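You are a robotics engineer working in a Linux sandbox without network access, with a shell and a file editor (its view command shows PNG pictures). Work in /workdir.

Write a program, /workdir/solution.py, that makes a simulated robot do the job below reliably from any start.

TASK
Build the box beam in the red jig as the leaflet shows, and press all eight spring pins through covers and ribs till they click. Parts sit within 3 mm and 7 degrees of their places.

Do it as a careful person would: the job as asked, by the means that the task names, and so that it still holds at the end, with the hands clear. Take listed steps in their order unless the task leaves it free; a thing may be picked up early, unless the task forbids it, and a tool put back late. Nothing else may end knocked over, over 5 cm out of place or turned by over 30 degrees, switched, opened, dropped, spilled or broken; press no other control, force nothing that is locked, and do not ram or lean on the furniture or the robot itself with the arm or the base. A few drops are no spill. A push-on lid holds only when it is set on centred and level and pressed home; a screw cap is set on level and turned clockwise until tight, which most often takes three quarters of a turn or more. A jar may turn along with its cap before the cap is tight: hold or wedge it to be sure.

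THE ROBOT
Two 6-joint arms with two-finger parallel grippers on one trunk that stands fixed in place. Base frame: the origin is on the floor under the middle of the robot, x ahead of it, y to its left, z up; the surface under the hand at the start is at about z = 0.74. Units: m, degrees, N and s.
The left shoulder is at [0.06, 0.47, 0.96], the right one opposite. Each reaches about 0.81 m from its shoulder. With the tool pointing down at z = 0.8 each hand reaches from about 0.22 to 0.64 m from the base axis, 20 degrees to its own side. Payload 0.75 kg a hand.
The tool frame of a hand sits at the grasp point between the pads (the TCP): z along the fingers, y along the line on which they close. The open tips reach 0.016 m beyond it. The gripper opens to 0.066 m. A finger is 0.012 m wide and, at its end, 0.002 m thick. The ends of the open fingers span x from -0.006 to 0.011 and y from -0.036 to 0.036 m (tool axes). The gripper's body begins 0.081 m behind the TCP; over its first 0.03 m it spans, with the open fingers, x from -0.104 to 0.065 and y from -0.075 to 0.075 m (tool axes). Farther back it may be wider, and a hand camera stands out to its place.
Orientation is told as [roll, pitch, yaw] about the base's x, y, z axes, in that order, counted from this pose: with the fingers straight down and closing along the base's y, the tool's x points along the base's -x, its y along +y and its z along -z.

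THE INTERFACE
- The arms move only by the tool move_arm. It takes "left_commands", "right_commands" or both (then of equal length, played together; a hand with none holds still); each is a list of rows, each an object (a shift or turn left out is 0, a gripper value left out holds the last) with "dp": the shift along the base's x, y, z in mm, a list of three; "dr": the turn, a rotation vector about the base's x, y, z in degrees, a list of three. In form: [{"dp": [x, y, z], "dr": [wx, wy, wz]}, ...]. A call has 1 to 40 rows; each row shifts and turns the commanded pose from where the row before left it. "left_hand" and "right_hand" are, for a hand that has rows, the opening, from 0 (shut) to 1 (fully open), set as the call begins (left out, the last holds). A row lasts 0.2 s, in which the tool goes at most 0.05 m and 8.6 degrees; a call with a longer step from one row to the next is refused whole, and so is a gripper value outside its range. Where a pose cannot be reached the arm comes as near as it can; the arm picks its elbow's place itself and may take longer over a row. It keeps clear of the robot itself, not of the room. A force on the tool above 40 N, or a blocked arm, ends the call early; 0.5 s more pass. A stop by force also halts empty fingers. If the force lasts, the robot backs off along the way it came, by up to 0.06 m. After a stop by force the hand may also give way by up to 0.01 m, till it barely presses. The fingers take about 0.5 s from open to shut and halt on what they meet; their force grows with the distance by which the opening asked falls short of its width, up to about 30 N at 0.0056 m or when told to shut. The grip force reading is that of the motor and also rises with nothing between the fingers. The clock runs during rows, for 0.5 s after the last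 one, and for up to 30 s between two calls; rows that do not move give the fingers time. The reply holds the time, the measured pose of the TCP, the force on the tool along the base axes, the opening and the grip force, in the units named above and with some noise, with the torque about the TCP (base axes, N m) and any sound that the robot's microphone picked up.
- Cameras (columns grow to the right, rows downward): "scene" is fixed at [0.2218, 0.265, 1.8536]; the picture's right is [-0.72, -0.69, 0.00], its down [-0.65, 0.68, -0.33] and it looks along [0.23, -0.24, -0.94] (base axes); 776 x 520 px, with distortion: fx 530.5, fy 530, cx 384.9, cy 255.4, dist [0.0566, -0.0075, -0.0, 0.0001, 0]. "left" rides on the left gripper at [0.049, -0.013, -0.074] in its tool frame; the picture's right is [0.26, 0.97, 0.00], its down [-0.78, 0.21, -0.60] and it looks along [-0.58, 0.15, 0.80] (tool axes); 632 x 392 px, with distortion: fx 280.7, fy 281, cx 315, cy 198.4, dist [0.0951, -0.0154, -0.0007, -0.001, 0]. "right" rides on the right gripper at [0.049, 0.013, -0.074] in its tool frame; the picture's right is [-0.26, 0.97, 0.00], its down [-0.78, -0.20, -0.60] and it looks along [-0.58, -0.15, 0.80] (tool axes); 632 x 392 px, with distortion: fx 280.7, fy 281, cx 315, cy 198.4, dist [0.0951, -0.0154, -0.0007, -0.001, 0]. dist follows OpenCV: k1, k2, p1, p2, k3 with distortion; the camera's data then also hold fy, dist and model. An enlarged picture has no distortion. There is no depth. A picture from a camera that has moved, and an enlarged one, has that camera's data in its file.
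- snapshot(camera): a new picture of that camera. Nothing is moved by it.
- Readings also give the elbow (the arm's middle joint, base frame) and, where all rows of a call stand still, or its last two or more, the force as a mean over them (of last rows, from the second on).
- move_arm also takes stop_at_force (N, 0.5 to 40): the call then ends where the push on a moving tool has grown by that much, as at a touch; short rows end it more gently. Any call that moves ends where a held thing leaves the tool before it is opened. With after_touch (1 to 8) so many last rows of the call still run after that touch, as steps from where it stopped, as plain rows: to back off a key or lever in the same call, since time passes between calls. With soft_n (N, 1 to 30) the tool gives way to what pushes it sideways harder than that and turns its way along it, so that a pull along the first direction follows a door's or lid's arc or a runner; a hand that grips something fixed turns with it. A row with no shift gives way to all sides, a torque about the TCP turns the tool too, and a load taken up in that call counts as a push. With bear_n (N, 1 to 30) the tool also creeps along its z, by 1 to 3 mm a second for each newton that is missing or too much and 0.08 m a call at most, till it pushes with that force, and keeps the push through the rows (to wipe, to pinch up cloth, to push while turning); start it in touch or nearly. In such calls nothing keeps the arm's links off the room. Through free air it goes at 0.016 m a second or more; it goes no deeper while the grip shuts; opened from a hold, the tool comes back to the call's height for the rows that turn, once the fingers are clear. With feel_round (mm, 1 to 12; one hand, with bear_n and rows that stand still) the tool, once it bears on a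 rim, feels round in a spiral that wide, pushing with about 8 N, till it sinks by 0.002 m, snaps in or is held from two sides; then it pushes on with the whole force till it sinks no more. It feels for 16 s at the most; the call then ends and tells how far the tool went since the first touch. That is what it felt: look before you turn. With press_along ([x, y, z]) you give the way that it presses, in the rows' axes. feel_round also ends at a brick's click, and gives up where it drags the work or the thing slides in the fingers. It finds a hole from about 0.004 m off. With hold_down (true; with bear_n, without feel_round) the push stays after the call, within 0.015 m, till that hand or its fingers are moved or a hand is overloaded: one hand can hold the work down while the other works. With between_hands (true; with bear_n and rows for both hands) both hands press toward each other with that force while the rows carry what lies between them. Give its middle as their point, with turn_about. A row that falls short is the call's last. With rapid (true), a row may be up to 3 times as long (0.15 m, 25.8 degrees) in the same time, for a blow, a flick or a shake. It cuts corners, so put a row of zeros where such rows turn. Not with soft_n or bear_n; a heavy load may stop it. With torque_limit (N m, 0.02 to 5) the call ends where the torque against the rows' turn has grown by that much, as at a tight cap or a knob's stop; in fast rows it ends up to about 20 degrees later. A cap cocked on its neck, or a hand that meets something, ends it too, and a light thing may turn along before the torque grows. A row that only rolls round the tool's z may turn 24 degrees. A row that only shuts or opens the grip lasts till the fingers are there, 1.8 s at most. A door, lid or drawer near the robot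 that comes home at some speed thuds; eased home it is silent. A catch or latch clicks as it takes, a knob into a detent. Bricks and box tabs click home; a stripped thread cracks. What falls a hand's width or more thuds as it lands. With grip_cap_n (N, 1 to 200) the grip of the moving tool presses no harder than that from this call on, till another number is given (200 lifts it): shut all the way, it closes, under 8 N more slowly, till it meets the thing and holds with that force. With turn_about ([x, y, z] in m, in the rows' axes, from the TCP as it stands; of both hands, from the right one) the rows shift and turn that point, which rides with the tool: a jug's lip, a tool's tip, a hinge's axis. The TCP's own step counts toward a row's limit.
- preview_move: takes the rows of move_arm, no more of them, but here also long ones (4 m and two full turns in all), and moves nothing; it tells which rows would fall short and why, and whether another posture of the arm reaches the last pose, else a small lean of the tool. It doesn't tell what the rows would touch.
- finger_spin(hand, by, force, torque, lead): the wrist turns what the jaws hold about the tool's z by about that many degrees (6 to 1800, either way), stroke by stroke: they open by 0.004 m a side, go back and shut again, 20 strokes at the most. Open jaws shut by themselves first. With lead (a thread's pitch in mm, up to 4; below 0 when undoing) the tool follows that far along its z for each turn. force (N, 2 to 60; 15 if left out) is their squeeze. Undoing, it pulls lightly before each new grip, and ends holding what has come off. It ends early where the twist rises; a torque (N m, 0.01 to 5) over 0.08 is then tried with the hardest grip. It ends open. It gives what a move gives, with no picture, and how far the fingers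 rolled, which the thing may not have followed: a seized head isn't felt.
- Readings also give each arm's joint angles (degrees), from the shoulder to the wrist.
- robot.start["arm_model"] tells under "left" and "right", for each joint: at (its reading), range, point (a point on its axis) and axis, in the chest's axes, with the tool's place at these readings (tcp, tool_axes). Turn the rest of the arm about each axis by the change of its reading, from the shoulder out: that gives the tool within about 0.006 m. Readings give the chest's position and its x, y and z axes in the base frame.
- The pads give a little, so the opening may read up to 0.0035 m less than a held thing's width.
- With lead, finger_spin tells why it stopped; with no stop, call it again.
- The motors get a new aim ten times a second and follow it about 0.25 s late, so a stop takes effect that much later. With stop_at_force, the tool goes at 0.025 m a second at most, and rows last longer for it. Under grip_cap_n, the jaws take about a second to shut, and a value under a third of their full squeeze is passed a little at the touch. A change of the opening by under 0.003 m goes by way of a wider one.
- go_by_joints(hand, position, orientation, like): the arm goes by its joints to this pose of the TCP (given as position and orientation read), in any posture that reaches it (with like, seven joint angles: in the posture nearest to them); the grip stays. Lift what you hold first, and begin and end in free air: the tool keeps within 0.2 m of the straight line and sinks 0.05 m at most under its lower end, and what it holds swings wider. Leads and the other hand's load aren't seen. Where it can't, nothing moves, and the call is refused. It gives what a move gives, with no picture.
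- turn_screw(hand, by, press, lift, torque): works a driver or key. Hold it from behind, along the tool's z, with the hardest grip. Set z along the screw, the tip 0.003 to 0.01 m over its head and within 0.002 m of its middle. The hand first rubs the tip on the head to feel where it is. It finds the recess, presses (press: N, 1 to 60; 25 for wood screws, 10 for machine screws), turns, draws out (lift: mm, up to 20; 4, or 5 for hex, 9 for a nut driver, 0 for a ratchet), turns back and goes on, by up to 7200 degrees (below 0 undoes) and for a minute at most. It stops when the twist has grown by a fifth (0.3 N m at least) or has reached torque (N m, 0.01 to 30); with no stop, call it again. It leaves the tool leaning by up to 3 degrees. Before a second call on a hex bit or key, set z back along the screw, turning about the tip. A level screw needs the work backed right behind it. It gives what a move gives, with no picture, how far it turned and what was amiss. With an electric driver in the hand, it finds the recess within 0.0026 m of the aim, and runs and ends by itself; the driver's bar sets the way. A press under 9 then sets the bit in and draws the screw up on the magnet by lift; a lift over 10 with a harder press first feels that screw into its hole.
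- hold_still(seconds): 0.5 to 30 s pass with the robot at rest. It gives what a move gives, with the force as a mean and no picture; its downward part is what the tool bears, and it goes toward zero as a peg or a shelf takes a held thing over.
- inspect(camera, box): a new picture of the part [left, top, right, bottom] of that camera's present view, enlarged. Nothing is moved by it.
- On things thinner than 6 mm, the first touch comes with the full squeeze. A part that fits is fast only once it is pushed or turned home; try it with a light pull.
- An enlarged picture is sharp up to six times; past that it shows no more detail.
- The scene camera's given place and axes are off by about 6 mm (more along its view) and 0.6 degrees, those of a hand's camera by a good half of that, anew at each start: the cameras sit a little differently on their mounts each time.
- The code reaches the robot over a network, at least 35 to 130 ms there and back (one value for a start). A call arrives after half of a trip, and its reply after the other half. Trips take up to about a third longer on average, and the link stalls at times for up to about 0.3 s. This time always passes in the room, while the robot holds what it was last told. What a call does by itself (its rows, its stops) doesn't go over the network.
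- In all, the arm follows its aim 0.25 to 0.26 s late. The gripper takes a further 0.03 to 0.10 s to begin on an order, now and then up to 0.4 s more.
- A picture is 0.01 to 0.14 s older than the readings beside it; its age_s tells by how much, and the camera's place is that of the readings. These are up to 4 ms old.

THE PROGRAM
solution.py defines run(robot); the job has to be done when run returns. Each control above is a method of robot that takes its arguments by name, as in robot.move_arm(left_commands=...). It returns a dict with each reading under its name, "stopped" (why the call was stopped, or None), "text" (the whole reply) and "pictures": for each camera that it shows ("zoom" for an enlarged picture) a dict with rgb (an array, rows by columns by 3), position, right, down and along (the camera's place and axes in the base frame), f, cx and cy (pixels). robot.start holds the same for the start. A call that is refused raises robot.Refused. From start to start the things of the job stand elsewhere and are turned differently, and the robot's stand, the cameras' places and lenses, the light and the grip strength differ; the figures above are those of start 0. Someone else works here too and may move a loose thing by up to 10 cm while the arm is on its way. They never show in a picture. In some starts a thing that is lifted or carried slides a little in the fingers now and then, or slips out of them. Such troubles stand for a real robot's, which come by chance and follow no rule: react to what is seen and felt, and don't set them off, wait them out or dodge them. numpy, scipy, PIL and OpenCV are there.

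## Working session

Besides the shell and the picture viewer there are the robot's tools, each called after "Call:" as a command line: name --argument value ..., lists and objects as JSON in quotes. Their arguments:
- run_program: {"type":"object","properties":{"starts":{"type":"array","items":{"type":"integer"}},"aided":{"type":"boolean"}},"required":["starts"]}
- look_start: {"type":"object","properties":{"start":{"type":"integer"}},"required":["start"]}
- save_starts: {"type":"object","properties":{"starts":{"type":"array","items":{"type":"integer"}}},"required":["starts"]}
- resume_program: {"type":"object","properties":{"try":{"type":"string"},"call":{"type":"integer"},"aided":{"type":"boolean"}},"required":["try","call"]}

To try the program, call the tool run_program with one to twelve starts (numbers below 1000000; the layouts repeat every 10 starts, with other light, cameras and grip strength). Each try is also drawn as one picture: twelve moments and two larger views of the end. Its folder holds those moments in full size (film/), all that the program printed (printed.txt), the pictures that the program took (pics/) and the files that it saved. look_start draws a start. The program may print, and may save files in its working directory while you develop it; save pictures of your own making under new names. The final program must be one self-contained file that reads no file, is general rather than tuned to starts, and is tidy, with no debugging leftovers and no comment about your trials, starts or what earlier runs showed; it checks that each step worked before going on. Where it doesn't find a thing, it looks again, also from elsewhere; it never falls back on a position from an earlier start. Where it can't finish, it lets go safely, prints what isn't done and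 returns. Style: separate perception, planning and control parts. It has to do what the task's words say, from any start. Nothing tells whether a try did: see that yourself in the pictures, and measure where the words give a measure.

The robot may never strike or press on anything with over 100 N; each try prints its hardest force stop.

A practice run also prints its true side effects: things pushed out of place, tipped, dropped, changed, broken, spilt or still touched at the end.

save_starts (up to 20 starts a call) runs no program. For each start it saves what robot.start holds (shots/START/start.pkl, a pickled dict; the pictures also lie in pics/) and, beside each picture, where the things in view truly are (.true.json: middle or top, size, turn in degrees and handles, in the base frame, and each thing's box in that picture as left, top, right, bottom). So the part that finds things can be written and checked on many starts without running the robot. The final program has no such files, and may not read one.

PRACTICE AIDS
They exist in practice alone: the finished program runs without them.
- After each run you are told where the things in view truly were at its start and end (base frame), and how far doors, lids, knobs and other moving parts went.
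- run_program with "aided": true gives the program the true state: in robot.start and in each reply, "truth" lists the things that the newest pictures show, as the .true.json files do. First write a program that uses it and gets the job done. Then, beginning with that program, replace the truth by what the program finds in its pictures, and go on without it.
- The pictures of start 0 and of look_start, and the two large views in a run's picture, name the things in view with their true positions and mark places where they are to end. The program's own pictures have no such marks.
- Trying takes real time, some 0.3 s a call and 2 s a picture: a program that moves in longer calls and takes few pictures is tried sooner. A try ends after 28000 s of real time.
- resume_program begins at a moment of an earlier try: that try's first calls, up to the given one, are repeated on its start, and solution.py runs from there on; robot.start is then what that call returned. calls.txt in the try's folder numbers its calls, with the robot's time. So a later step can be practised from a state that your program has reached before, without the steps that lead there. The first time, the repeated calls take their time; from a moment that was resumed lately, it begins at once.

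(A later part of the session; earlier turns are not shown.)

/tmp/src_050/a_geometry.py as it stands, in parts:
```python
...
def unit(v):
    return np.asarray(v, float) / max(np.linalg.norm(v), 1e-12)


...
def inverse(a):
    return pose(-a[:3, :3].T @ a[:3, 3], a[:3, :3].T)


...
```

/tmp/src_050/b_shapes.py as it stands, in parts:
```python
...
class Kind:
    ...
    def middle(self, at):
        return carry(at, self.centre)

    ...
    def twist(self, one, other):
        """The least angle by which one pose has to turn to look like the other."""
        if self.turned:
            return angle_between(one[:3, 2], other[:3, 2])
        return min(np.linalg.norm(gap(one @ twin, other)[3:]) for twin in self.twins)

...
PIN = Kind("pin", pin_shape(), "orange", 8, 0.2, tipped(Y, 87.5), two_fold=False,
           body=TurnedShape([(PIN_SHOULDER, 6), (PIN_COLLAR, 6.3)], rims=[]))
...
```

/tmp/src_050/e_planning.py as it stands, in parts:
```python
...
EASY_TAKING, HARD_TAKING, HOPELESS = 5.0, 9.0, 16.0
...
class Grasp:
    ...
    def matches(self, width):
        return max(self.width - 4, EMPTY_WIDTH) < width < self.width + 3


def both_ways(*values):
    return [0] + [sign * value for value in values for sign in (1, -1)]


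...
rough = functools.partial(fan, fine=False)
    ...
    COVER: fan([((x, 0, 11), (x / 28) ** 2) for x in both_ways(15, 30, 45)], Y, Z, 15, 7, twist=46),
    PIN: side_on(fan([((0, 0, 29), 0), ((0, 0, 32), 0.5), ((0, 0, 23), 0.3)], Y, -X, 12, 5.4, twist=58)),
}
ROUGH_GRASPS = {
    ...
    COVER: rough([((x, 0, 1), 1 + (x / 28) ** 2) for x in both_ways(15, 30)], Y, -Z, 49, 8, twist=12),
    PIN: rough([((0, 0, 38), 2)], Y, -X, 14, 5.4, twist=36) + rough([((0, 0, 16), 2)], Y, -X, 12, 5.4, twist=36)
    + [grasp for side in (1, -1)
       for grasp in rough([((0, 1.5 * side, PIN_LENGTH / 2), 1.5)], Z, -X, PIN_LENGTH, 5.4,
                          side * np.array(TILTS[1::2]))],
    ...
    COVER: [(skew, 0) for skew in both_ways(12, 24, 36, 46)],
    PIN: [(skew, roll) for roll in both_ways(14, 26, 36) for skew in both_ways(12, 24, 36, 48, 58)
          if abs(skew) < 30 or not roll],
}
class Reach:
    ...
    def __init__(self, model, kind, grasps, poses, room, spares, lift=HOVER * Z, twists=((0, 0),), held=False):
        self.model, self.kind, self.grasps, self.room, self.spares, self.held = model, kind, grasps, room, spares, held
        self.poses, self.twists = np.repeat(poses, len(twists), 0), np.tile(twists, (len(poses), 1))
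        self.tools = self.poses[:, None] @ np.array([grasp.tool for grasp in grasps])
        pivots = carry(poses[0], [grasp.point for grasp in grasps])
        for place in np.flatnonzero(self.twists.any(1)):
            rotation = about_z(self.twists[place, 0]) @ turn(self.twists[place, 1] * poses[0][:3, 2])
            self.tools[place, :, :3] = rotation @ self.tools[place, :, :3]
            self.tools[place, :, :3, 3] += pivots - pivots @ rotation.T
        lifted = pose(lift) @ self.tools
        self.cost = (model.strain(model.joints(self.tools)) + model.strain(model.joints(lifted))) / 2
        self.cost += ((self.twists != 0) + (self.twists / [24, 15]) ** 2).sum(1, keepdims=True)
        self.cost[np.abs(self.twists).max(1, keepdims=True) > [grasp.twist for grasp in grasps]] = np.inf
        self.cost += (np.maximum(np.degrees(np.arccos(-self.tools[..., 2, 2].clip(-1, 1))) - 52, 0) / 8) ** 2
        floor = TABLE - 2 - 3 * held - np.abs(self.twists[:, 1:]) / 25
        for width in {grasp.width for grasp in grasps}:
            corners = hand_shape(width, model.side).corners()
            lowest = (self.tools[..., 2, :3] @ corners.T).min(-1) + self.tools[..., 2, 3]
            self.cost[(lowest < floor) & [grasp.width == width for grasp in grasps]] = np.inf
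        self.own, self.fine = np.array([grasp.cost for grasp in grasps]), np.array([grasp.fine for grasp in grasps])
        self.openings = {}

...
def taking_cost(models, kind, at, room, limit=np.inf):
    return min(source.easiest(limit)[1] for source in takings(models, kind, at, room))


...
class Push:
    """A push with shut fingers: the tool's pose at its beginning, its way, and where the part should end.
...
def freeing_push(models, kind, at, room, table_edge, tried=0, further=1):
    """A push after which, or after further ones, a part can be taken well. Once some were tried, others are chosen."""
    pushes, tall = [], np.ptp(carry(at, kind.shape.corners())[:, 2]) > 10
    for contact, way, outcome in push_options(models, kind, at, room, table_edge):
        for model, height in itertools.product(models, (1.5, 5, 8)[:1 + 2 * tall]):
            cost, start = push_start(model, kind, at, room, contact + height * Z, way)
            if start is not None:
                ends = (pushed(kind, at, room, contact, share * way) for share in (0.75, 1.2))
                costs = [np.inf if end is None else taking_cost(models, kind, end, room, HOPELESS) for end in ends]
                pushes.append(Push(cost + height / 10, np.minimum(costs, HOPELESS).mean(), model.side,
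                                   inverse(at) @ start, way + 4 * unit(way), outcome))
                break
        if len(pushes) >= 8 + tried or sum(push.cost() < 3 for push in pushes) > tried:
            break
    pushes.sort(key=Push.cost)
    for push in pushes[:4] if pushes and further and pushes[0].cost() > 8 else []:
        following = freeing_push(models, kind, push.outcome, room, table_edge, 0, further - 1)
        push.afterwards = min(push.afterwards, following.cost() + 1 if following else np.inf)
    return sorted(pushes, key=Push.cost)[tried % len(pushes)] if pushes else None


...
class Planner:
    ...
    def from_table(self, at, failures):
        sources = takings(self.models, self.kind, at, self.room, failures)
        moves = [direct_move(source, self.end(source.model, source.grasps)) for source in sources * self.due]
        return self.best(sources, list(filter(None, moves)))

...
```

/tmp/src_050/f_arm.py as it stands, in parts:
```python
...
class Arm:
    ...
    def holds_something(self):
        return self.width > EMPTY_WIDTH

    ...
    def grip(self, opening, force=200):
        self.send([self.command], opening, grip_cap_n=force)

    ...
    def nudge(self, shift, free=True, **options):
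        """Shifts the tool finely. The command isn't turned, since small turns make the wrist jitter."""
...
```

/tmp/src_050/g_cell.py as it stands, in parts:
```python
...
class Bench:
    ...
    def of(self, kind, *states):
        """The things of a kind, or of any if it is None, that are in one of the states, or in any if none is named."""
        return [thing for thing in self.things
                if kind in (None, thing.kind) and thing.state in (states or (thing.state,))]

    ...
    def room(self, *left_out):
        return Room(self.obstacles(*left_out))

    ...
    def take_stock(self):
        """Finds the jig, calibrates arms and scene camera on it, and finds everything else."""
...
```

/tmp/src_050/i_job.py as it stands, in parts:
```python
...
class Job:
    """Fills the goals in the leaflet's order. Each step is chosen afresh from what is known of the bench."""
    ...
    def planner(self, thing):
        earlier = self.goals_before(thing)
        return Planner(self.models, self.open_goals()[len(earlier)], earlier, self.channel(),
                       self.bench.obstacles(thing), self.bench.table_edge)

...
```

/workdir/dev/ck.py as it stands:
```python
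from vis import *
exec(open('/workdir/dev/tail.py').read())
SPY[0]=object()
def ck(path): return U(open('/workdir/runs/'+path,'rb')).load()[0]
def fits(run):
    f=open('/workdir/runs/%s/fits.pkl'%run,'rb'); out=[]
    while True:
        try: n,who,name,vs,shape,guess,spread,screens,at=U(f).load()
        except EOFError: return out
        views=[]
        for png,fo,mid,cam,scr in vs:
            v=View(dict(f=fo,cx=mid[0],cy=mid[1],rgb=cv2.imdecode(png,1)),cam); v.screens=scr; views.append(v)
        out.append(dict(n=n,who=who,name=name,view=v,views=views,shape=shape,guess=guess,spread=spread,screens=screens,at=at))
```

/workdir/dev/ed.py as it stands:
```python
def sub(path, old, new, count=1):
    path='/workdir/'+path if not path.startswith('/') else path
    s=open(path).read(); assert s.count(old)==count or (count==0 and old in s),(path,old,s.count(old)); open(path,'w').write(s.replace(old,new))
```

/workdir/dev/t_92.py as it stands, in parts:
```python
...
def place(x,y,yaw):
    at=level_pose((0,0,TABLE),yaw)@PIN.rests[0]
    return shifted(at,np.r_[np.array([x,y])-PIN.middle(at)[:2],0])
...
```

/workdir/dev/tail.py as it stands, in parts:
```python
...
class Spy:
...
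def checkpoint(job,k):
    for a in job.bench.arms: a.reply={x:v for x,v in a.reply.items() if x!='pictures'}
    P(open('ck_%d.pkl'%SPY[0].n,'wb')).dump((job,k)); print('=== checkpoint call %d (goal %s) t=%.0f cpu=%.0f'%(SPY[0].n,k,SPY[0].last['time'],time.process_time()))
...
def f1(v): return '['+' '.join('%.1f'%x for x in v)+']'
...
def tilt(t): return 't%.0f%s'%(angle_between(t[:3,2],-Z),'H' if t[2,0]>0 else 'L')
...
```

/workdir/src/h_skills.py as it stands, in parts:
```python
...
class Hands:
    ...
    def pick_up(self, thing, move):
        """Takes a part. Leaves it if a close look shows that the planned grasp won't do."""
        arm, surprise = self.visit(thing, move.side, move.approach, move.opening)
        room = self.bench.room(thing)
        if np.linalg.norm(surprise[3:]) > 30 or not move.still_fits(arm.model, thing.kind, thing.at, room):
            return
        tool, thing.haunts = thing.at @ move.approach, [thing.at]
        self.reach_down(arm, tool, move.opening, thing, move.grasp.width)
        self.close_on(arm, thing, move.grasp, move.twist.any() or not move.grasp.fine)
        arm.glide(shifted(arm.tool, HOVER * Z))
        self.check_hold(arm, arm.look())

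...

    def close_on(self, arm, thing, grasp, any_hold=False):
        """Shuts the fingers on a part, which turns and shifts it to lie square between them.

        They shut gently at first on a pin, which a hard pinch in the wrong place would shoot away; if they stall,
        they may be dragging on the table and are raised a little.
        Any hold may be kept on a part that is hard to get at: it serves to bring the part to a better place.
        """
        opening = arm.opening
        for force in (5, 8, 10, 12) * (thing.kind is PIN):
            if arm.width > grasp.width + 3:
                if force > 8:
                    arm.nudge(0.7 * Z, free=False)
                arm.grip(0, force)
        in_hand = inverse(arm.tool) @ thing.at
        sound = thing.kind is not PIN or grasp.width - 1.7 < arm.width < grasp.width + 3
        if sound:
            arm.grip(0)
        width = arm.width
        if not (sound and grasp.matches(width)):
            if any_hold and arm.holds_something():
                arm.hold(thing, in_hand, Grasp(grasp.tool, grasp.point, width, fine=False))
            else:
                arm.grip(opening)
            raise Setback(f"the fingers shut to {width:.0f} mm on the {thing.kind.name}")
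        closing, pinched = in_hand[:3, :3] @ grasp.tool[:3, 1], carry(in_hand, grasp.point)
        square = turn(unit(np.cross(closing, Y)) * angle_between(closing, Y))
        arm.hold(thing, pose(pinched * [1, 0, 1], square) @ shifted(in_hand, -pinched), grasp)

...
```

```bash
cd /workdir; grep -h TRIAL runs/052_*/printed.txt | sort | cut -c1-170
```

```text
TRIAL (36, 0, 20) 163 [464.4 -155.8 746.0] t46L cost 3.6 OK [11.2, 10.5] pinched [-1.9 -0.3 15.6]
TRIAL (36, 0, 20) 175 [319.3 -203.7 746.5] t45L cost 3.4 OK [11.7, 10.8] pinched [-2.5 -0.2 11.9]
TRIAL (36, 0, 20) 194 [370.7 -258.3 746.2] t45L cost 3.7 OK [14.2, 10.6] pinched [-1.9 0.2 24.4]
TRIAL (36, 0, 20) 197 [371.3 -258.5 746.0] t49L cost 4.6 OK [11.8, 10.7] pinched [-1.5 0.2 23.8]
TRIAL (36, 0, 20) 63 [457.2 -154.4 746.5] t45L cost 3.2 OK [11.3, 10.8] pinched [-2.4 -0.2 16.5]
TRIAL (36, 0, 20) 84 [456.2 -152.8 746.5] t45L cost 3.2 OK [11.9, 10.9] pinched [-2.3 0.0 15.2]
TRIAL (36, 0, 20) 98 [456.7 -154.6 746.5] t45L cost 3.2 OK [11.2, 10.7] pinched [-1.8 -0.2 14.8]
TRIAL (36, 0, 29) 101 [370.6 -257.9 746.5] t45L cost 3.5 OK [11.7, 10.6] pinched [-2.8 0.3 22.8]
TRIAL (36, 0, 29) 116 [372.1 -258.6 746.5] t45L cost 3.5 OK [11.6, 10.5] pinched [-2.5 0.2 23.8]
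TRIAL (36, 0, 29) 180 [363.5 -260.3 745.9] t55L cost 4.3 OK [13.6, 12.6] pinched [-0.9 0.9 36.5]
TRIAL (36, 0, 29) 193 [730.1 -303.4 746.5] t46L cost 5.4 OK [13.4, 12.7] pinched [-3.1 -1.1 40.7]
TRIAL (36, 0, 29) 211 [319.2 -198.6 746.4] t48L cost 3.2 OK [13.5, 12.2] pinched [-0.5 0.9 35.3]
TRIAL (36, 0, 29) 214 [319.0 -201.5 746.2] t47L cost 3.2 OK [13.8, 12.5] pinched [-1.3 0.0 36.5]
TRIAL (36, 0, 29) 67 [456.6 -155.6 746.5] t45L cost 3.5 OK [13.6, 12.7] pinched [-3.9 -0.3 25.1]
TRIAL (36, 0, 29) 80 [372.7 -259.5 746.5] t46L cost 3.5 OK [11.8, 10.8] pinched [-4.0 0.9 19.3]
TRIAL (36, 14, 20) 102 [324.5 -205.2 746.5] t46L cost 5.4 OK [14.7, 10.4] pinched [-5.0 -0.6 21.8]
TRIAL (36, 14, 20) 117 [719.2 -304.6 746.2] t47L cost 5.9 OK [11.5, 10.9] pinched [-4.2 -0.1 27.1]
TRIAL (36, 14, 20) 138 [738.8 -398.7 746.3] t48L cost 5.3 OK [12.9, 10.5] pinched [-3.0 -0.4 16.1]
TRIAL (36, 14, 20) 153 [749.9 -404.0 746.5] t53L cost 5.4 OK [13.9, 10.5] pinched [-3.6 -0.2 15.2]
TRIAL (36, 14, 20) 229 [370.7 -244.9 746.5] t47L cost 5.1 OK [11.5, 10.9] pinched [-4.2 -0.2 16.6]
TRIAL (36, 14, 20) 246 [460.7 -146.1 746.5] t46L cost 5.1 OK [11.5, 10.4] pinched [-4.4 -0.3 15.3]
TRIAL (36, 14, 20) 249 [719.4 -303.7 746.2] t49L cost 5.7 OK [11.2, 10.3] pinched [-5.3 -0.0 25.9]
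TRIAL (36, 14, 23) 123 [739.4 -391.1 746.2] t48L cost 8.0 OK [11.2, 10.7] pinched [-9.3 0.4 17.0]
TRIAL (36, 14, 23) 144 [712.8 -307.2 746.0] t47L cost 5.6 OK [14.4, 10.8] pinched [-7.6 -0.5 27.8]
TRIAL (36, 14, 23) 155 [372.1 -258.0 745.9] FAIL the right arm's move ended early: stopped in row 7 (right hand): the h [11.7, 11.2] loose moved 13 turned 44
TRIAL (36, 14, 23) 158 [713.2 -306.5 746.2] t46L cost 6.0 OK [13.4, 12.0] pinched [-5.5 0.0 31.1]
TRIAL (36, 14, 23) 175 [457.9 -151.1 746.6] t47L cost 5.1 OK [11.6, 10.6] pinched [-3.5 -0.3 18.2]
TRIAL (36, 14, 23) 178 [455.5 -154.5 746.3] t47L cost 5.1 OK [13.5, 10.2] pinched [-3.1 -0.3 18.3]
TRIAL (36, 14, 23) 234 [718.0 -307.3 746.4] t47L cost 5.7 OK [12.5, 11.7] pinched [-6.3 -0.5 32.9]
TRIAL (36, 14, 23) 254 [468.4 -151.7 746.5] t47L cost 5.1 OK [14.1, 10.2] pinched [-6.0 0.6 13.6]
TRIAL (36, 14, 23) 43 [717.7 -305.3 746.5] t46L cost 5.6 OK [12.7, 10.8] pinched [-8.5 -0.4 28.4]
TRIAL (36, 14, 23) 44 [784.6 -428.7 746.5] t53L cost 7.5 OK [11.6, 10.7] pinched [-4.6 -0.1 18.8]
TRIAL (36, 14, 23) 64 [712.2 -306.0 746.5] t45L cost 6.4 OK [11.4, 10.5] pinched [-5.8 -0.1 27.0]
TRIAL (36, 14, 23) 73 [713.6 -305.8 746.5] FAIL stall [19.5, 16.2] loose moved 3 turned 16
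TRIAL (48, 0, 20) 137 [458.7 -150.3 746.2] t45L cost 7.2 OK [11.7, 11.0] pinched [-2.1 -0.3 15.3]
TRIAL (48, 0, 20) 216 [690.8 -359.8 746.0] t46L cost 7.0 OK [11.2, 10.6] pinched [-2.1 -0.3 16.1]
TRIAL (48, 0, 20) 249 [316.3 -201.7 746.1] FAIL stall [27.3, 27.3] loose moved 2 turned 0
TRIAL (48, 0, 20) 45 [787.4 -428.8 746.5] FAIL the right arm's move ended early: stopped in row 13 (right hand): the  [11.4, 10.6] loose moved 45 turned 47
TRIAL (48, 0, 20) 45 [787.4 -428.8 746.5] t51L cost 7.9 OK [11.4, 10.6] pinched [-3.4 -0.4 15.1]
TRIAL (48, 0, 20) 46 [785.7 -429.9 746.5] t51L cost 7.6 OK [11.7, 10.8] pinched [-1.9 0.0 16.6]
TRIAL (48, 0, 32) 119 [323.7 -205.0 746.5] t55L cost 5.1 OK [13.7, 12.8] pinched [-1.3 0.7 38.0]
TRIAL (48, 0, 32) 134 [324.8 -204.3 746.5] t55L cost 5.1 OK [14.6, 12.8] pinched [-1.3 1.6 39.0]
TRIAL (48, 0, 32) 198 [326.5 -205.7 746.4] t47L cost 6.1 OK [13.7, 13.1] pinched [-3.2 -1.4 39.3]
TRIAL (48, 0, 32) 211 [462.8 -145.6 746.5] t45L cost 6.0 OK [13.4, 12.6] pinched [-3.3 -0.3 28.3]
TRIAL (48, 0, 32) 228 [715.9 -307.2 745.8] t45L cost 7.8 OK [14.5, 12.8] pinched [-1.4 -0.9 40.5]
TRIAL (48, 0, 32) 231 [692.7 -366.3 746.3] t45L cost 6.8 OK [13.7, 12.8] pinched [-2.7 0.8 29.9]
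TRIAL (48, 0, 32) 84 [371.4 -259.0 746.5] t45L cost 5.7 OK [13.8, 12.3] pinched [-3.2 -0.3 27.1]
TRIAL (48, 0, 32) 98 [324.7 -205.2 746.5] t56L cost 5.1 OK [14.1, 12.7] pinched [-1.6 1.0 37.8]
```

```bash
cd /workdir; grep -h "^PICK pin.*sk\[ *-\?\(24\|12\) *-\?\(26\|36\)\]" runs/0[4-9]*/printed.txt | cut -c1-150; echo; for f in runs/0[4-9]*/printed.txt; do grep -H "^PUSH pin" $f | sed 's/runs.//; s/.printed.txt//' ; done | cut -c1-150; cat dev/lean.py | head -30; cat dev/build.py
```

```text
PICK pin [653.  62. 747.] by left t42H o30 w12 sk[-24  26] cost 9.2 final False
PICK pin [643. -53. 746.] by right t41L o30 w12 sk[ 24 -26] cost 9.9 final False
PICK pin [ 785. -429.  746.] by right t51L o30 w12 sk[24 26] cost 11.3 final False
PICK pin [ 793. -420.  746.] by right t51L o30 w12 sk[24 26] cost 12.9 final False
PICK pin [643. -53. 746.] by right t38H o30 w12 sk[ 24 -26] cost 9.7 final False
PICK pin [643. -53. 746.] by right t42L o30 w12 sk[ 24 -26] cost 9.8 final False
PICK pin [ 786. -430.  746.] by right t47L o30 w12 sk[24 26] cost 11.8 final False

040_start45:PUSH pin [631. -64. 747.] by right t43L way [-34. -19.   0.]
040_start45:PUSH pin [632. -65. 746.] by right t37H way [-26.  -2.   0.]
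040_start47:PUSH pin [ 785. -427.  746.] by right t49L way [-23. -12.   0.]
040_start47:PUSH pin [ 784. -429.  746.] by right t49L way [-23. -12.   0.]
041_start50:PUSH pin [635.  47. 747.] by left t43H way [ 10. -12.   0.]
041_start50:PUSH pin [637.  47. 746.] by left t43H way [ 10. -12.   0.]
041_start50:PUSH pin [644.  38. 747.] by left t49L way [18. 19.  0.]
041_start50:PUSH pin [646.  37. 746.] by left t49L way [15.  7.  0.]
041_start50:PUSH pin [656.  44. 747.] by left t49L way [16.  2.  0.]
041_start50:PUSH pin [656.  43. 746.] by left t49L way [  4. -15.   0.]
041_start50:PUSH pin [661.  37. 746.] by left t49L way [ 7. 15.  0.]
041_start50:PUSH pin [ 637. -222.  746.] by right t22L way [ -4. -16.   0.]
041_start50:PUSH pin [ 641. -219.  746.] by right t22H way [ -8. -14.   0.]
041_start50:PUSH pin [ 639. -225.  746.] by right t22H way [ -7. -15.   0.]
041_start54:PUSH pin [ 509. -412.  746.] by right t12L way [-59.  -0.   0.]
041_start57:PUSH pin [ 782. -427.  746.] by right t43H way [-23. -12.   0.]
041_start57:PUSH pin [ 785. -430.  746.] by right t49L way [-23. -12.   0.]
042_start60:PUSH pin [ 639. -224.  747.] by right t22H way [ -3. -39.   0.]
042_start60:PUSH pin [ 639. -224.  746.] by right t22H way [ -2. -39.   0.]
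042_start60:PUSH pin [636.  47. 747.] by left t43H way [24. 54.  0.]
042_start60:PUSH pin [637.  47. 746.] by left t43H way [26. 53.  0.]
042_start61:PUSH pin [ 526. -186.  746.] by right t0H way [38.  8.  0.]
042_start61:PUSH pin [ 520. -185.  746.] by right t0H way [38.  9.  0.]
042_start62:PUSH pin [ 583. -352.  746.] by right t0L way [ -5. -15.   0.]
042_start62:PUSH pin [ 585. -353.  746.] by right t0H way [ -5. -15.   0.]
042_start62:PUSH pin [ 584. -362.  746.] by right t0L way [ 11. -58.   0.]
042_start62:PUSH pin [ 587. -363.  746.] by right t0L way [ 11. -58.   0.]
042_start66:PUSH pin [624.  50. 746.] by left t37H way [16. 36.  0.]
046_start80:PUSH pin [ 636. -222.  746.] by right t22H way [ -2. -39.   0.]
046_start80:PUSH pin [ 638. -225.  746.] by right t22H way [ -1. -39.   0.]
046_start80:PUSH pin [636.  46. 746.] by left t43H way [26. 53.  0.]
046_start82:PUSH pin [ 584. -353.  747.] by right t0L way [  4. -59.   0.]
046_start82:PUSH pin [ 585. -353.  746.] by right t0H way [  7. -59.   0.]
046_start87:PUSH pin [ 783. -428.  746.] by right t49L way [-13.  23.   0.]
048_start80:PUSH pin [ 637. -222.  746.] by right t22H way [ -2. -39.   0.]
048_start80:PUSH pin [ 639. -225.  746.] by right t22H way [ -1. -39.   0.]
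048_start80:PUSH pin [635.  47. 746.] by left t37H way [27. 53.  0.]
048_start80:PUSH pin [637.  46. 746.] by left t43H way [26. 53.  0.]
048_start80:PUSH pin [429.  67. 747.] by left t0H way [15.  6.  0.]
048_start80:PUSH pin [430. 393. 746.] by left t0L way [  4. -15.   0.]
048_start80:PUSH pin [429. 394. 746.] by left t0H way [  5. -15.   0.]
048_start82:PUSH pin [ 584. -353.  747.] by right t0L way [  5. -59.   0.]
048_start82:PUSH pin [ 585. -353.  746.] by right t0L way [  6. -59.   0.]
048_start87:PUSH pin [ 783. -428.  746.] by right t49L way [-13.  23.   0.]
048_start87:PUSH pin [ 784. -428.  746.] by right t49H way [-13.  23.   0.]
049_start101:PUSH pin [ 526. -186.  746.] by right t0L way [38.  8.  0.]
049_start101:PUSH pin [ 527. -187.  746.] by right t0H way [38.  7.  0.]
049_start107:PUSH pin [ 785. -426.  746.] by right t49H way [-13.  23.   0.]
049_start107:PUSH pin [ 784. -430.  746.] by right t49L way [-20.  33.   0.]
049_start92:PUSH pin [ 582. -356.  746.] by right t0L way [  5. -59.   0.]
049_start92:PUSH pin [ 585. -353.  746.] by right t0H way [  6. -59.   0.]
049_start92:PUSH pin [608. -60. 746.] by right t37L way [-11.  12.   0.]
049_start92:PUSH pin [608. -57. 746.] by right t37L way [-11.  12.   0.]
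049_start96:PUSH pin [624.  51. 747.] by left t37H way [16. 36.  0.]
049_start99:PUSH pin [494. -43. 747.] by left t37L way [-27. -53.   0.]
050_start100:PUSH pin [ 638. -222.  747.] by right t22H way [ -3. -39.   0.]
050_start100:PUSH pin [ 639. -224.  746.] by right t22H way [ -1. -39.   0.]
050_start100:PUSH pin [636.  48. 746.] by left t43H way [24. 54.  0.]
050_start100:PUSH pin [636.  47. 746.] by left t43H way [25. 53.  0.]
050_start102:PUSH pin [ 585. -354.  746.] by right t0H way [ 13. -57.   0.]
050_start102:PUSH pin [ 586. -353.  746.] by right t0H way [  7. -59.   0.]
050_start104:PUSH pin [342. -63. 746.] by left t12H way [11. 11. -0.]
050_start104:PUSH pin [341. -63. 746.] by left t12H way [11. 11. -0.]
050_start104:PUSH pin [ 269. -385.  746.] by right t0L way [15.  5. -0.]
050_start104:PUSH pin [ 272. -383.  744.] by right t0H way [15.  5. -0.]
050_start104:PUSH pin [ 275. -385.  742.] by right t0H way [ 11. -12.   0.]
050_start104:PUSH pin [ 277. -385.  741.] by right t37H way [ 10. -12.   0.]
050_start106:PUSH pin [623.  50. 746.] by left t37H way [17. 19.  0.]
050_start106:PUSH pin [624.  50. 746.] by left t37H way [18. 19.  0.]
050_start111:PUSH pin [ 526. -186.  746.] by right t0L way [38.  8.  0.]
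050_start112:PUSH pin [ 584. -352.  746.] by right t0L way [ 16. -57.   0.]
050_start112:PUSH pin [ 585. -353.  746.] by right t0H way [  6. -59.   0.]
from ck import *
def leans(run):
    f=open('/workdir/runs/%s/lean.pkl'%run,'rb'); out=[]
    while True:
        try: n,(png,fo,mid,cam,scr),things,idx,place,reach,truth=U(f).load()
        except EOFError: return out
        v=View(dict(f=fo,cx=mid[0],cy=mid[1],rgb=cv2.imdecode(png,1)),cam); v.screens=scr
        out.append(dict(n=n,view=v,things=things,thing=things[idx],place=place,reach=reach,truth=truth))
import sys,glob
parts=sorted(glob.glob('/workdir/src/*.py'))
s=''.join(open(p).read() for p in parts)
for tail in sys.argv[1:]: s+='\n\n'+open(tail).read()
open('/workdir/solution.py','w').write(s)
compile(s,'solution.py','exec'); print(len(s.splitlines()),'lines')
```

```bash
cd /workdir; cp -r src /tmp/src_052; python3 - <<'E'
import sys; sys.path.insert(0,'dev')
from ed import sub
P='src/e_planning.py'
sub(P,'''Y, -X, 12, 5.4, twist=58)),
}''','''Y, -X, 12, 5.4, twist=48)),
}''')
sub(P,'''    PIN: rough([((0, 0, 38), 2)], Y, -X, 14, 5.4, twist=36) + rough([((0, 0, 16), 2)], Y, -X, 12, 5.4, twist=36)
''','''    PIN: rough([((0, 0, 38), 2)], Y, -X, 14, 5.4, twist=36) + rough([((0, 0, 16), 2)], Y, -X, 12, 5.4, twist=36)
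    + rough([((0, 0, 20), 0.6)], Y, -X, 12, 5.4, twist=48)
''')
sub(P,'''for skew in both_ways(12, 24, 36, 48, 58)
          if abs(skew) < 30 or not roll],''','''for skew in both_ways(12, 24, 36, 48)
          if abs(skew) + abs(roll) <= 50],''')
sub(P,'''(self.twists / [24, 15]) ** 2''','''(self.twists / [24, 14]) ** 2''')
H='src/h_skills.py'
sub(H,'''        self.close_on(arm, thing, move.grasp, move.twist.any() or not move.grasp.fine)
''','''        self.close_on(arm, thing, move.grasp, move.twist)
''')
sub(H,'''    def close_on(self, arm, thing, grasp, any_hold=False):
        """Shuts the fingers on a part, which turns and shifts it to lie square between them.

        They shut gently at first on a pin, which a hard pinch in the wrong place would shoot away; if they stall,
        they may be dragging on the table and are raised a little.
        Any hold may be kept on a part that is hard to get at: it serves to bring the part to a better place.
        """
        opening = arm.opening
        for force in (5, 8, 10, 12) * (thing.kind is PIN):
            if arm.width > grasp.width + 3:
                if force > 8:
                    arm.nudge(0.7 * Z, free=False)
                arm.grip(0, force)
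        in_hand = inverse(arm.tool) @ thing.at
        sound = thing.kind is not PIN or grasp.width - 1.7 < arm.width < grasp.width + 3
        if sound:
            arm.grip(0)
        width = arm.width
        if not (sound and grasp.matches(width)):
            if any_hold and arm.holds_something():
''','''    def close_gently(self, arm, width, skew):
        """Shuts the fingers on a pin, which a hard pinch in the wrong place would shoot away; tells if they sit well.

        Fingers that stall when they come square are dragging on the table, and are raised a little.
        Those that come well askew may wedge the pin lengthwise, so they only just touch it.
        """
        for force in (2.5, 2.5) if abs(skew) > 30 else (5, 8) if skew else (5, 8, 10, 12):
            if arm.width > width + 3:
                if force > 8:
                    arm.nudge(0.7 * Z, free=False)
                arm.grip(0, force)
        return width - 1.7 < arm.width < width + 3

    def close_on(self, arm, thing, grasp, twist=(0, 0)):
        """Shuts the fingers on a part, which turns and shifts it to lie square between them.

        Any hold may be kept on a part that is hard to get at: it serves to bring the part to a better place.
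        """
        opening = arm.opening
        sound = thing.kind is not PIN or self.close_gently(arm, grasp.width, twist[0])
        in_hand = inverse(arm.tool) @ thing.at
        if sound:
            arm.grip(0)
        width = arm.width
        if not (sound and grasp.matches(width)):
            wedged = thing.kind is PIN and width > grasp.width + 3
            if (any(twist) or not grasp.fine) and arm.holds_something() and not wedged:
''')
E
python3 dev/build.py; cat > dev/t_far.py <<'E'
from lean import *
import ck as _ck, vis
vis.fit_shape=_ck._fit; vis.likeliest_fit=_ck._lik
for run in sorted(glob.glob('/workdir/runs/0[45]*start*7')):
  cks=sorted((p for p in glob.glob(run+'/ck_*')),key=lambda p:int(p.split('_')[-1][:-4]))
  if not cks: continue
  try: job=ck(cks[0].split('runs/')[1])
  except Exception as e: print(run,e); continue
  b=job.bench
  th=max(b.of(PIN),key=lambda t:t.at[0,3]); room=b.room(th); at=th.at
  m=job.planner(th).from_table(at,0)
  p=freeing_push(job.models,PIN,at,room,b.table_edge)
  print(run[-13:],f1(PIN.middle(at)),'taking %.1f'%taking_cost(job.models,PIN,at,room),m and (m.twist,m.grasp.point,m.grasp.width,tilt(at@m.approach),m.opening,'%.1f %.1f'%(m.taking_cost,m.cost)),p and ('%.1f %.1f'%(p.own,p.afterwards),f1(p.way)))
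E
cd dev; time python3 t_far.py
```

```text
3046 lines
s/040_start47 [785.3 -427.2 746.5] taking 8.1 (array([36, 14]), array([ 0.,  0., 20.]), 12, 't47L', 30, '7.7 11.0') ('2.4 6.1', '[-2.2 15.8 0.0]')
s/041_start57 [782.2 -427.0 746.4] taking 7.8 (array([36, 14]), array([ 0.,  0., 20.]), 12, 't47L', 30, '7.3 10.3') ('2.2 2.8', '[-12.9 22.6 0.0]')
s/046_start87 [783.1 -427.5 746.5] taking 7.9 (array([36, 14]), array([ 0.,  0., 23.]), 12, 't47L', 30, '7.6 10.5') ('2.3 2.9', '[-12.9 22.6 0.0]')
s/048_start87 [782.5 -427.8 746.5] taking 7.9 (array([36, 14]), array([ 0.,  0., 23.]), 12, 't47L', 30, '7.6 10.5') ('2.2 2.9', '[-12.8 22.6 0.0]')
/049_start107 [785.2 -426.0 746.4] taking 8.0 (array([36, 14]), array([ 0.,  0., 23.]), 12, 't47L', 30, '7.8 10.8') ('2.6 3.0', '[-12.9 22.6 0.0]')
/050_start117 [786.1 -430.0 746.5] taking 8.2 (array([36, 14]), array([ 0.,  0., 20.]), 12, 't47L', 30, '8.0 11.2') ('1.0 8.4', '[2.0 -15.9 0.0]')
real	0m19.229s
user	0m18.692s
sys	0m0.647s
```

```bash
cd /workdir; python3 - <<'E'
import sys; sys.path.insert(0,'dev')
from ed import sub
P='src/e_planning.py'
sub(P,'''                pushes.append(Push(cost + height / 10, np.minimum(costs, HOPELESS).mean(), model.side,
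                                   inverse(at) @ start, way + 4 * unit(way), outcome))
''','''                endwise = kind is PIN and abs(unit(way) @ at[:3, 2]) > 0.7
                pushes.append(Push(cost + height / 10 + 2 * endwise, np.minimum(costs, HOPELESS).mean(), model.side,
                                   inverse(at) @ start, way + 4 * unit(way), outcome))
''')
sub(P,'''    """A push after which, or after further ones, a part can be taken well. Once some were tried, others are chosen."""
''','''    """A push after which, or after further ones, a part can be taken well. Once some were tried, others are chosen.

    The fingers easily glance off a pin's end, so a push there counts as harder.
    """
''')
E
cat > dev/t7.py <<'E'
KEEP[0]=True
def run(robot):
    SPY[0]=spy=Spy(robot)
    try:
        job=Job(spy); b=job.bench; b.take_stock(); QUIET[0]=False; checkpoint(job,0)
        th=max(b.of(PIN),key=lambda t:t.at[0,3]); step=job.advance
        for _ in range(14):
            try: step(); step=job.advance
            except Setback as e: step=job.recover
            if not b.of(None,'held') and not b.of(None,'lost') and max(t.at[0,3] for t in b.of(PIN))<760: break
        print('RESULT',spy.n,[(t.state,f1(PIN.middle(t.at))) for t in b.of(PIN) if t.at[0,3]>700 or t is th])
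    except Exception: traceback.print_exc(file=sys.stdout)
    finally: print('\n'*3000)
E
python3 dev/build.py; (cd dev; python3 t_far.py); python3 dev/build.py dev/tail.py dev/t7.py
```

```text
3050 lines
s/040_start47 [785.3 -427.2 746.5] taking 8.1 (array([36, 14]), array([ 0.,  0., 20.]), 12, 't47L', 30, '7.7 11.0') ('2.9 8.2', '[2.2 -15.8 0.0]')
s/041_start57 [782.2 -427.0 746.4] taking 7.8 (array([36, 14]), array([ 0.,  0., 20.]), 12, 't47L', 30, '7.3 10.3') ('4.2 2.8', '[-12.9 22.6 0.0]')
s/046_start87 [783.1 -427.5 746.5] taking 7.9 (array([36, 14]), array([ 0.,  0., 23.]), 12, 't47L', 30, '7.6 10.5') ('4.3 2.9', '[-12.9 22.6 0.0]')
s/048_start87 [782.5 -427.8 746.5] taking 7.9 (array([36, 14]), array([ 0.,  0., 23.]), 12, 't47L', 30, '7.6 10.5') ('4.2 2.9', '[-12.8 22.6 0.0]')
/049_start107 [785.2 -426.0 746.4] taking 8.0 (array([36, 14]), array([ 0.,  0., 23.]), 12, 't47L', 30, '7.8 10.8') ('4.6 3.0', '[-12.9 22.6 0.0]')
/050_start117 [786.1 -430.0 746.5] taking 8.2 (array([36, 14]), array([ 0.,  0., 20.]), 12, 't47L', 30, '8.0 11.2') ('3.0 8.4', '[2.0 -15.9 0.0]')
3179 lines
```

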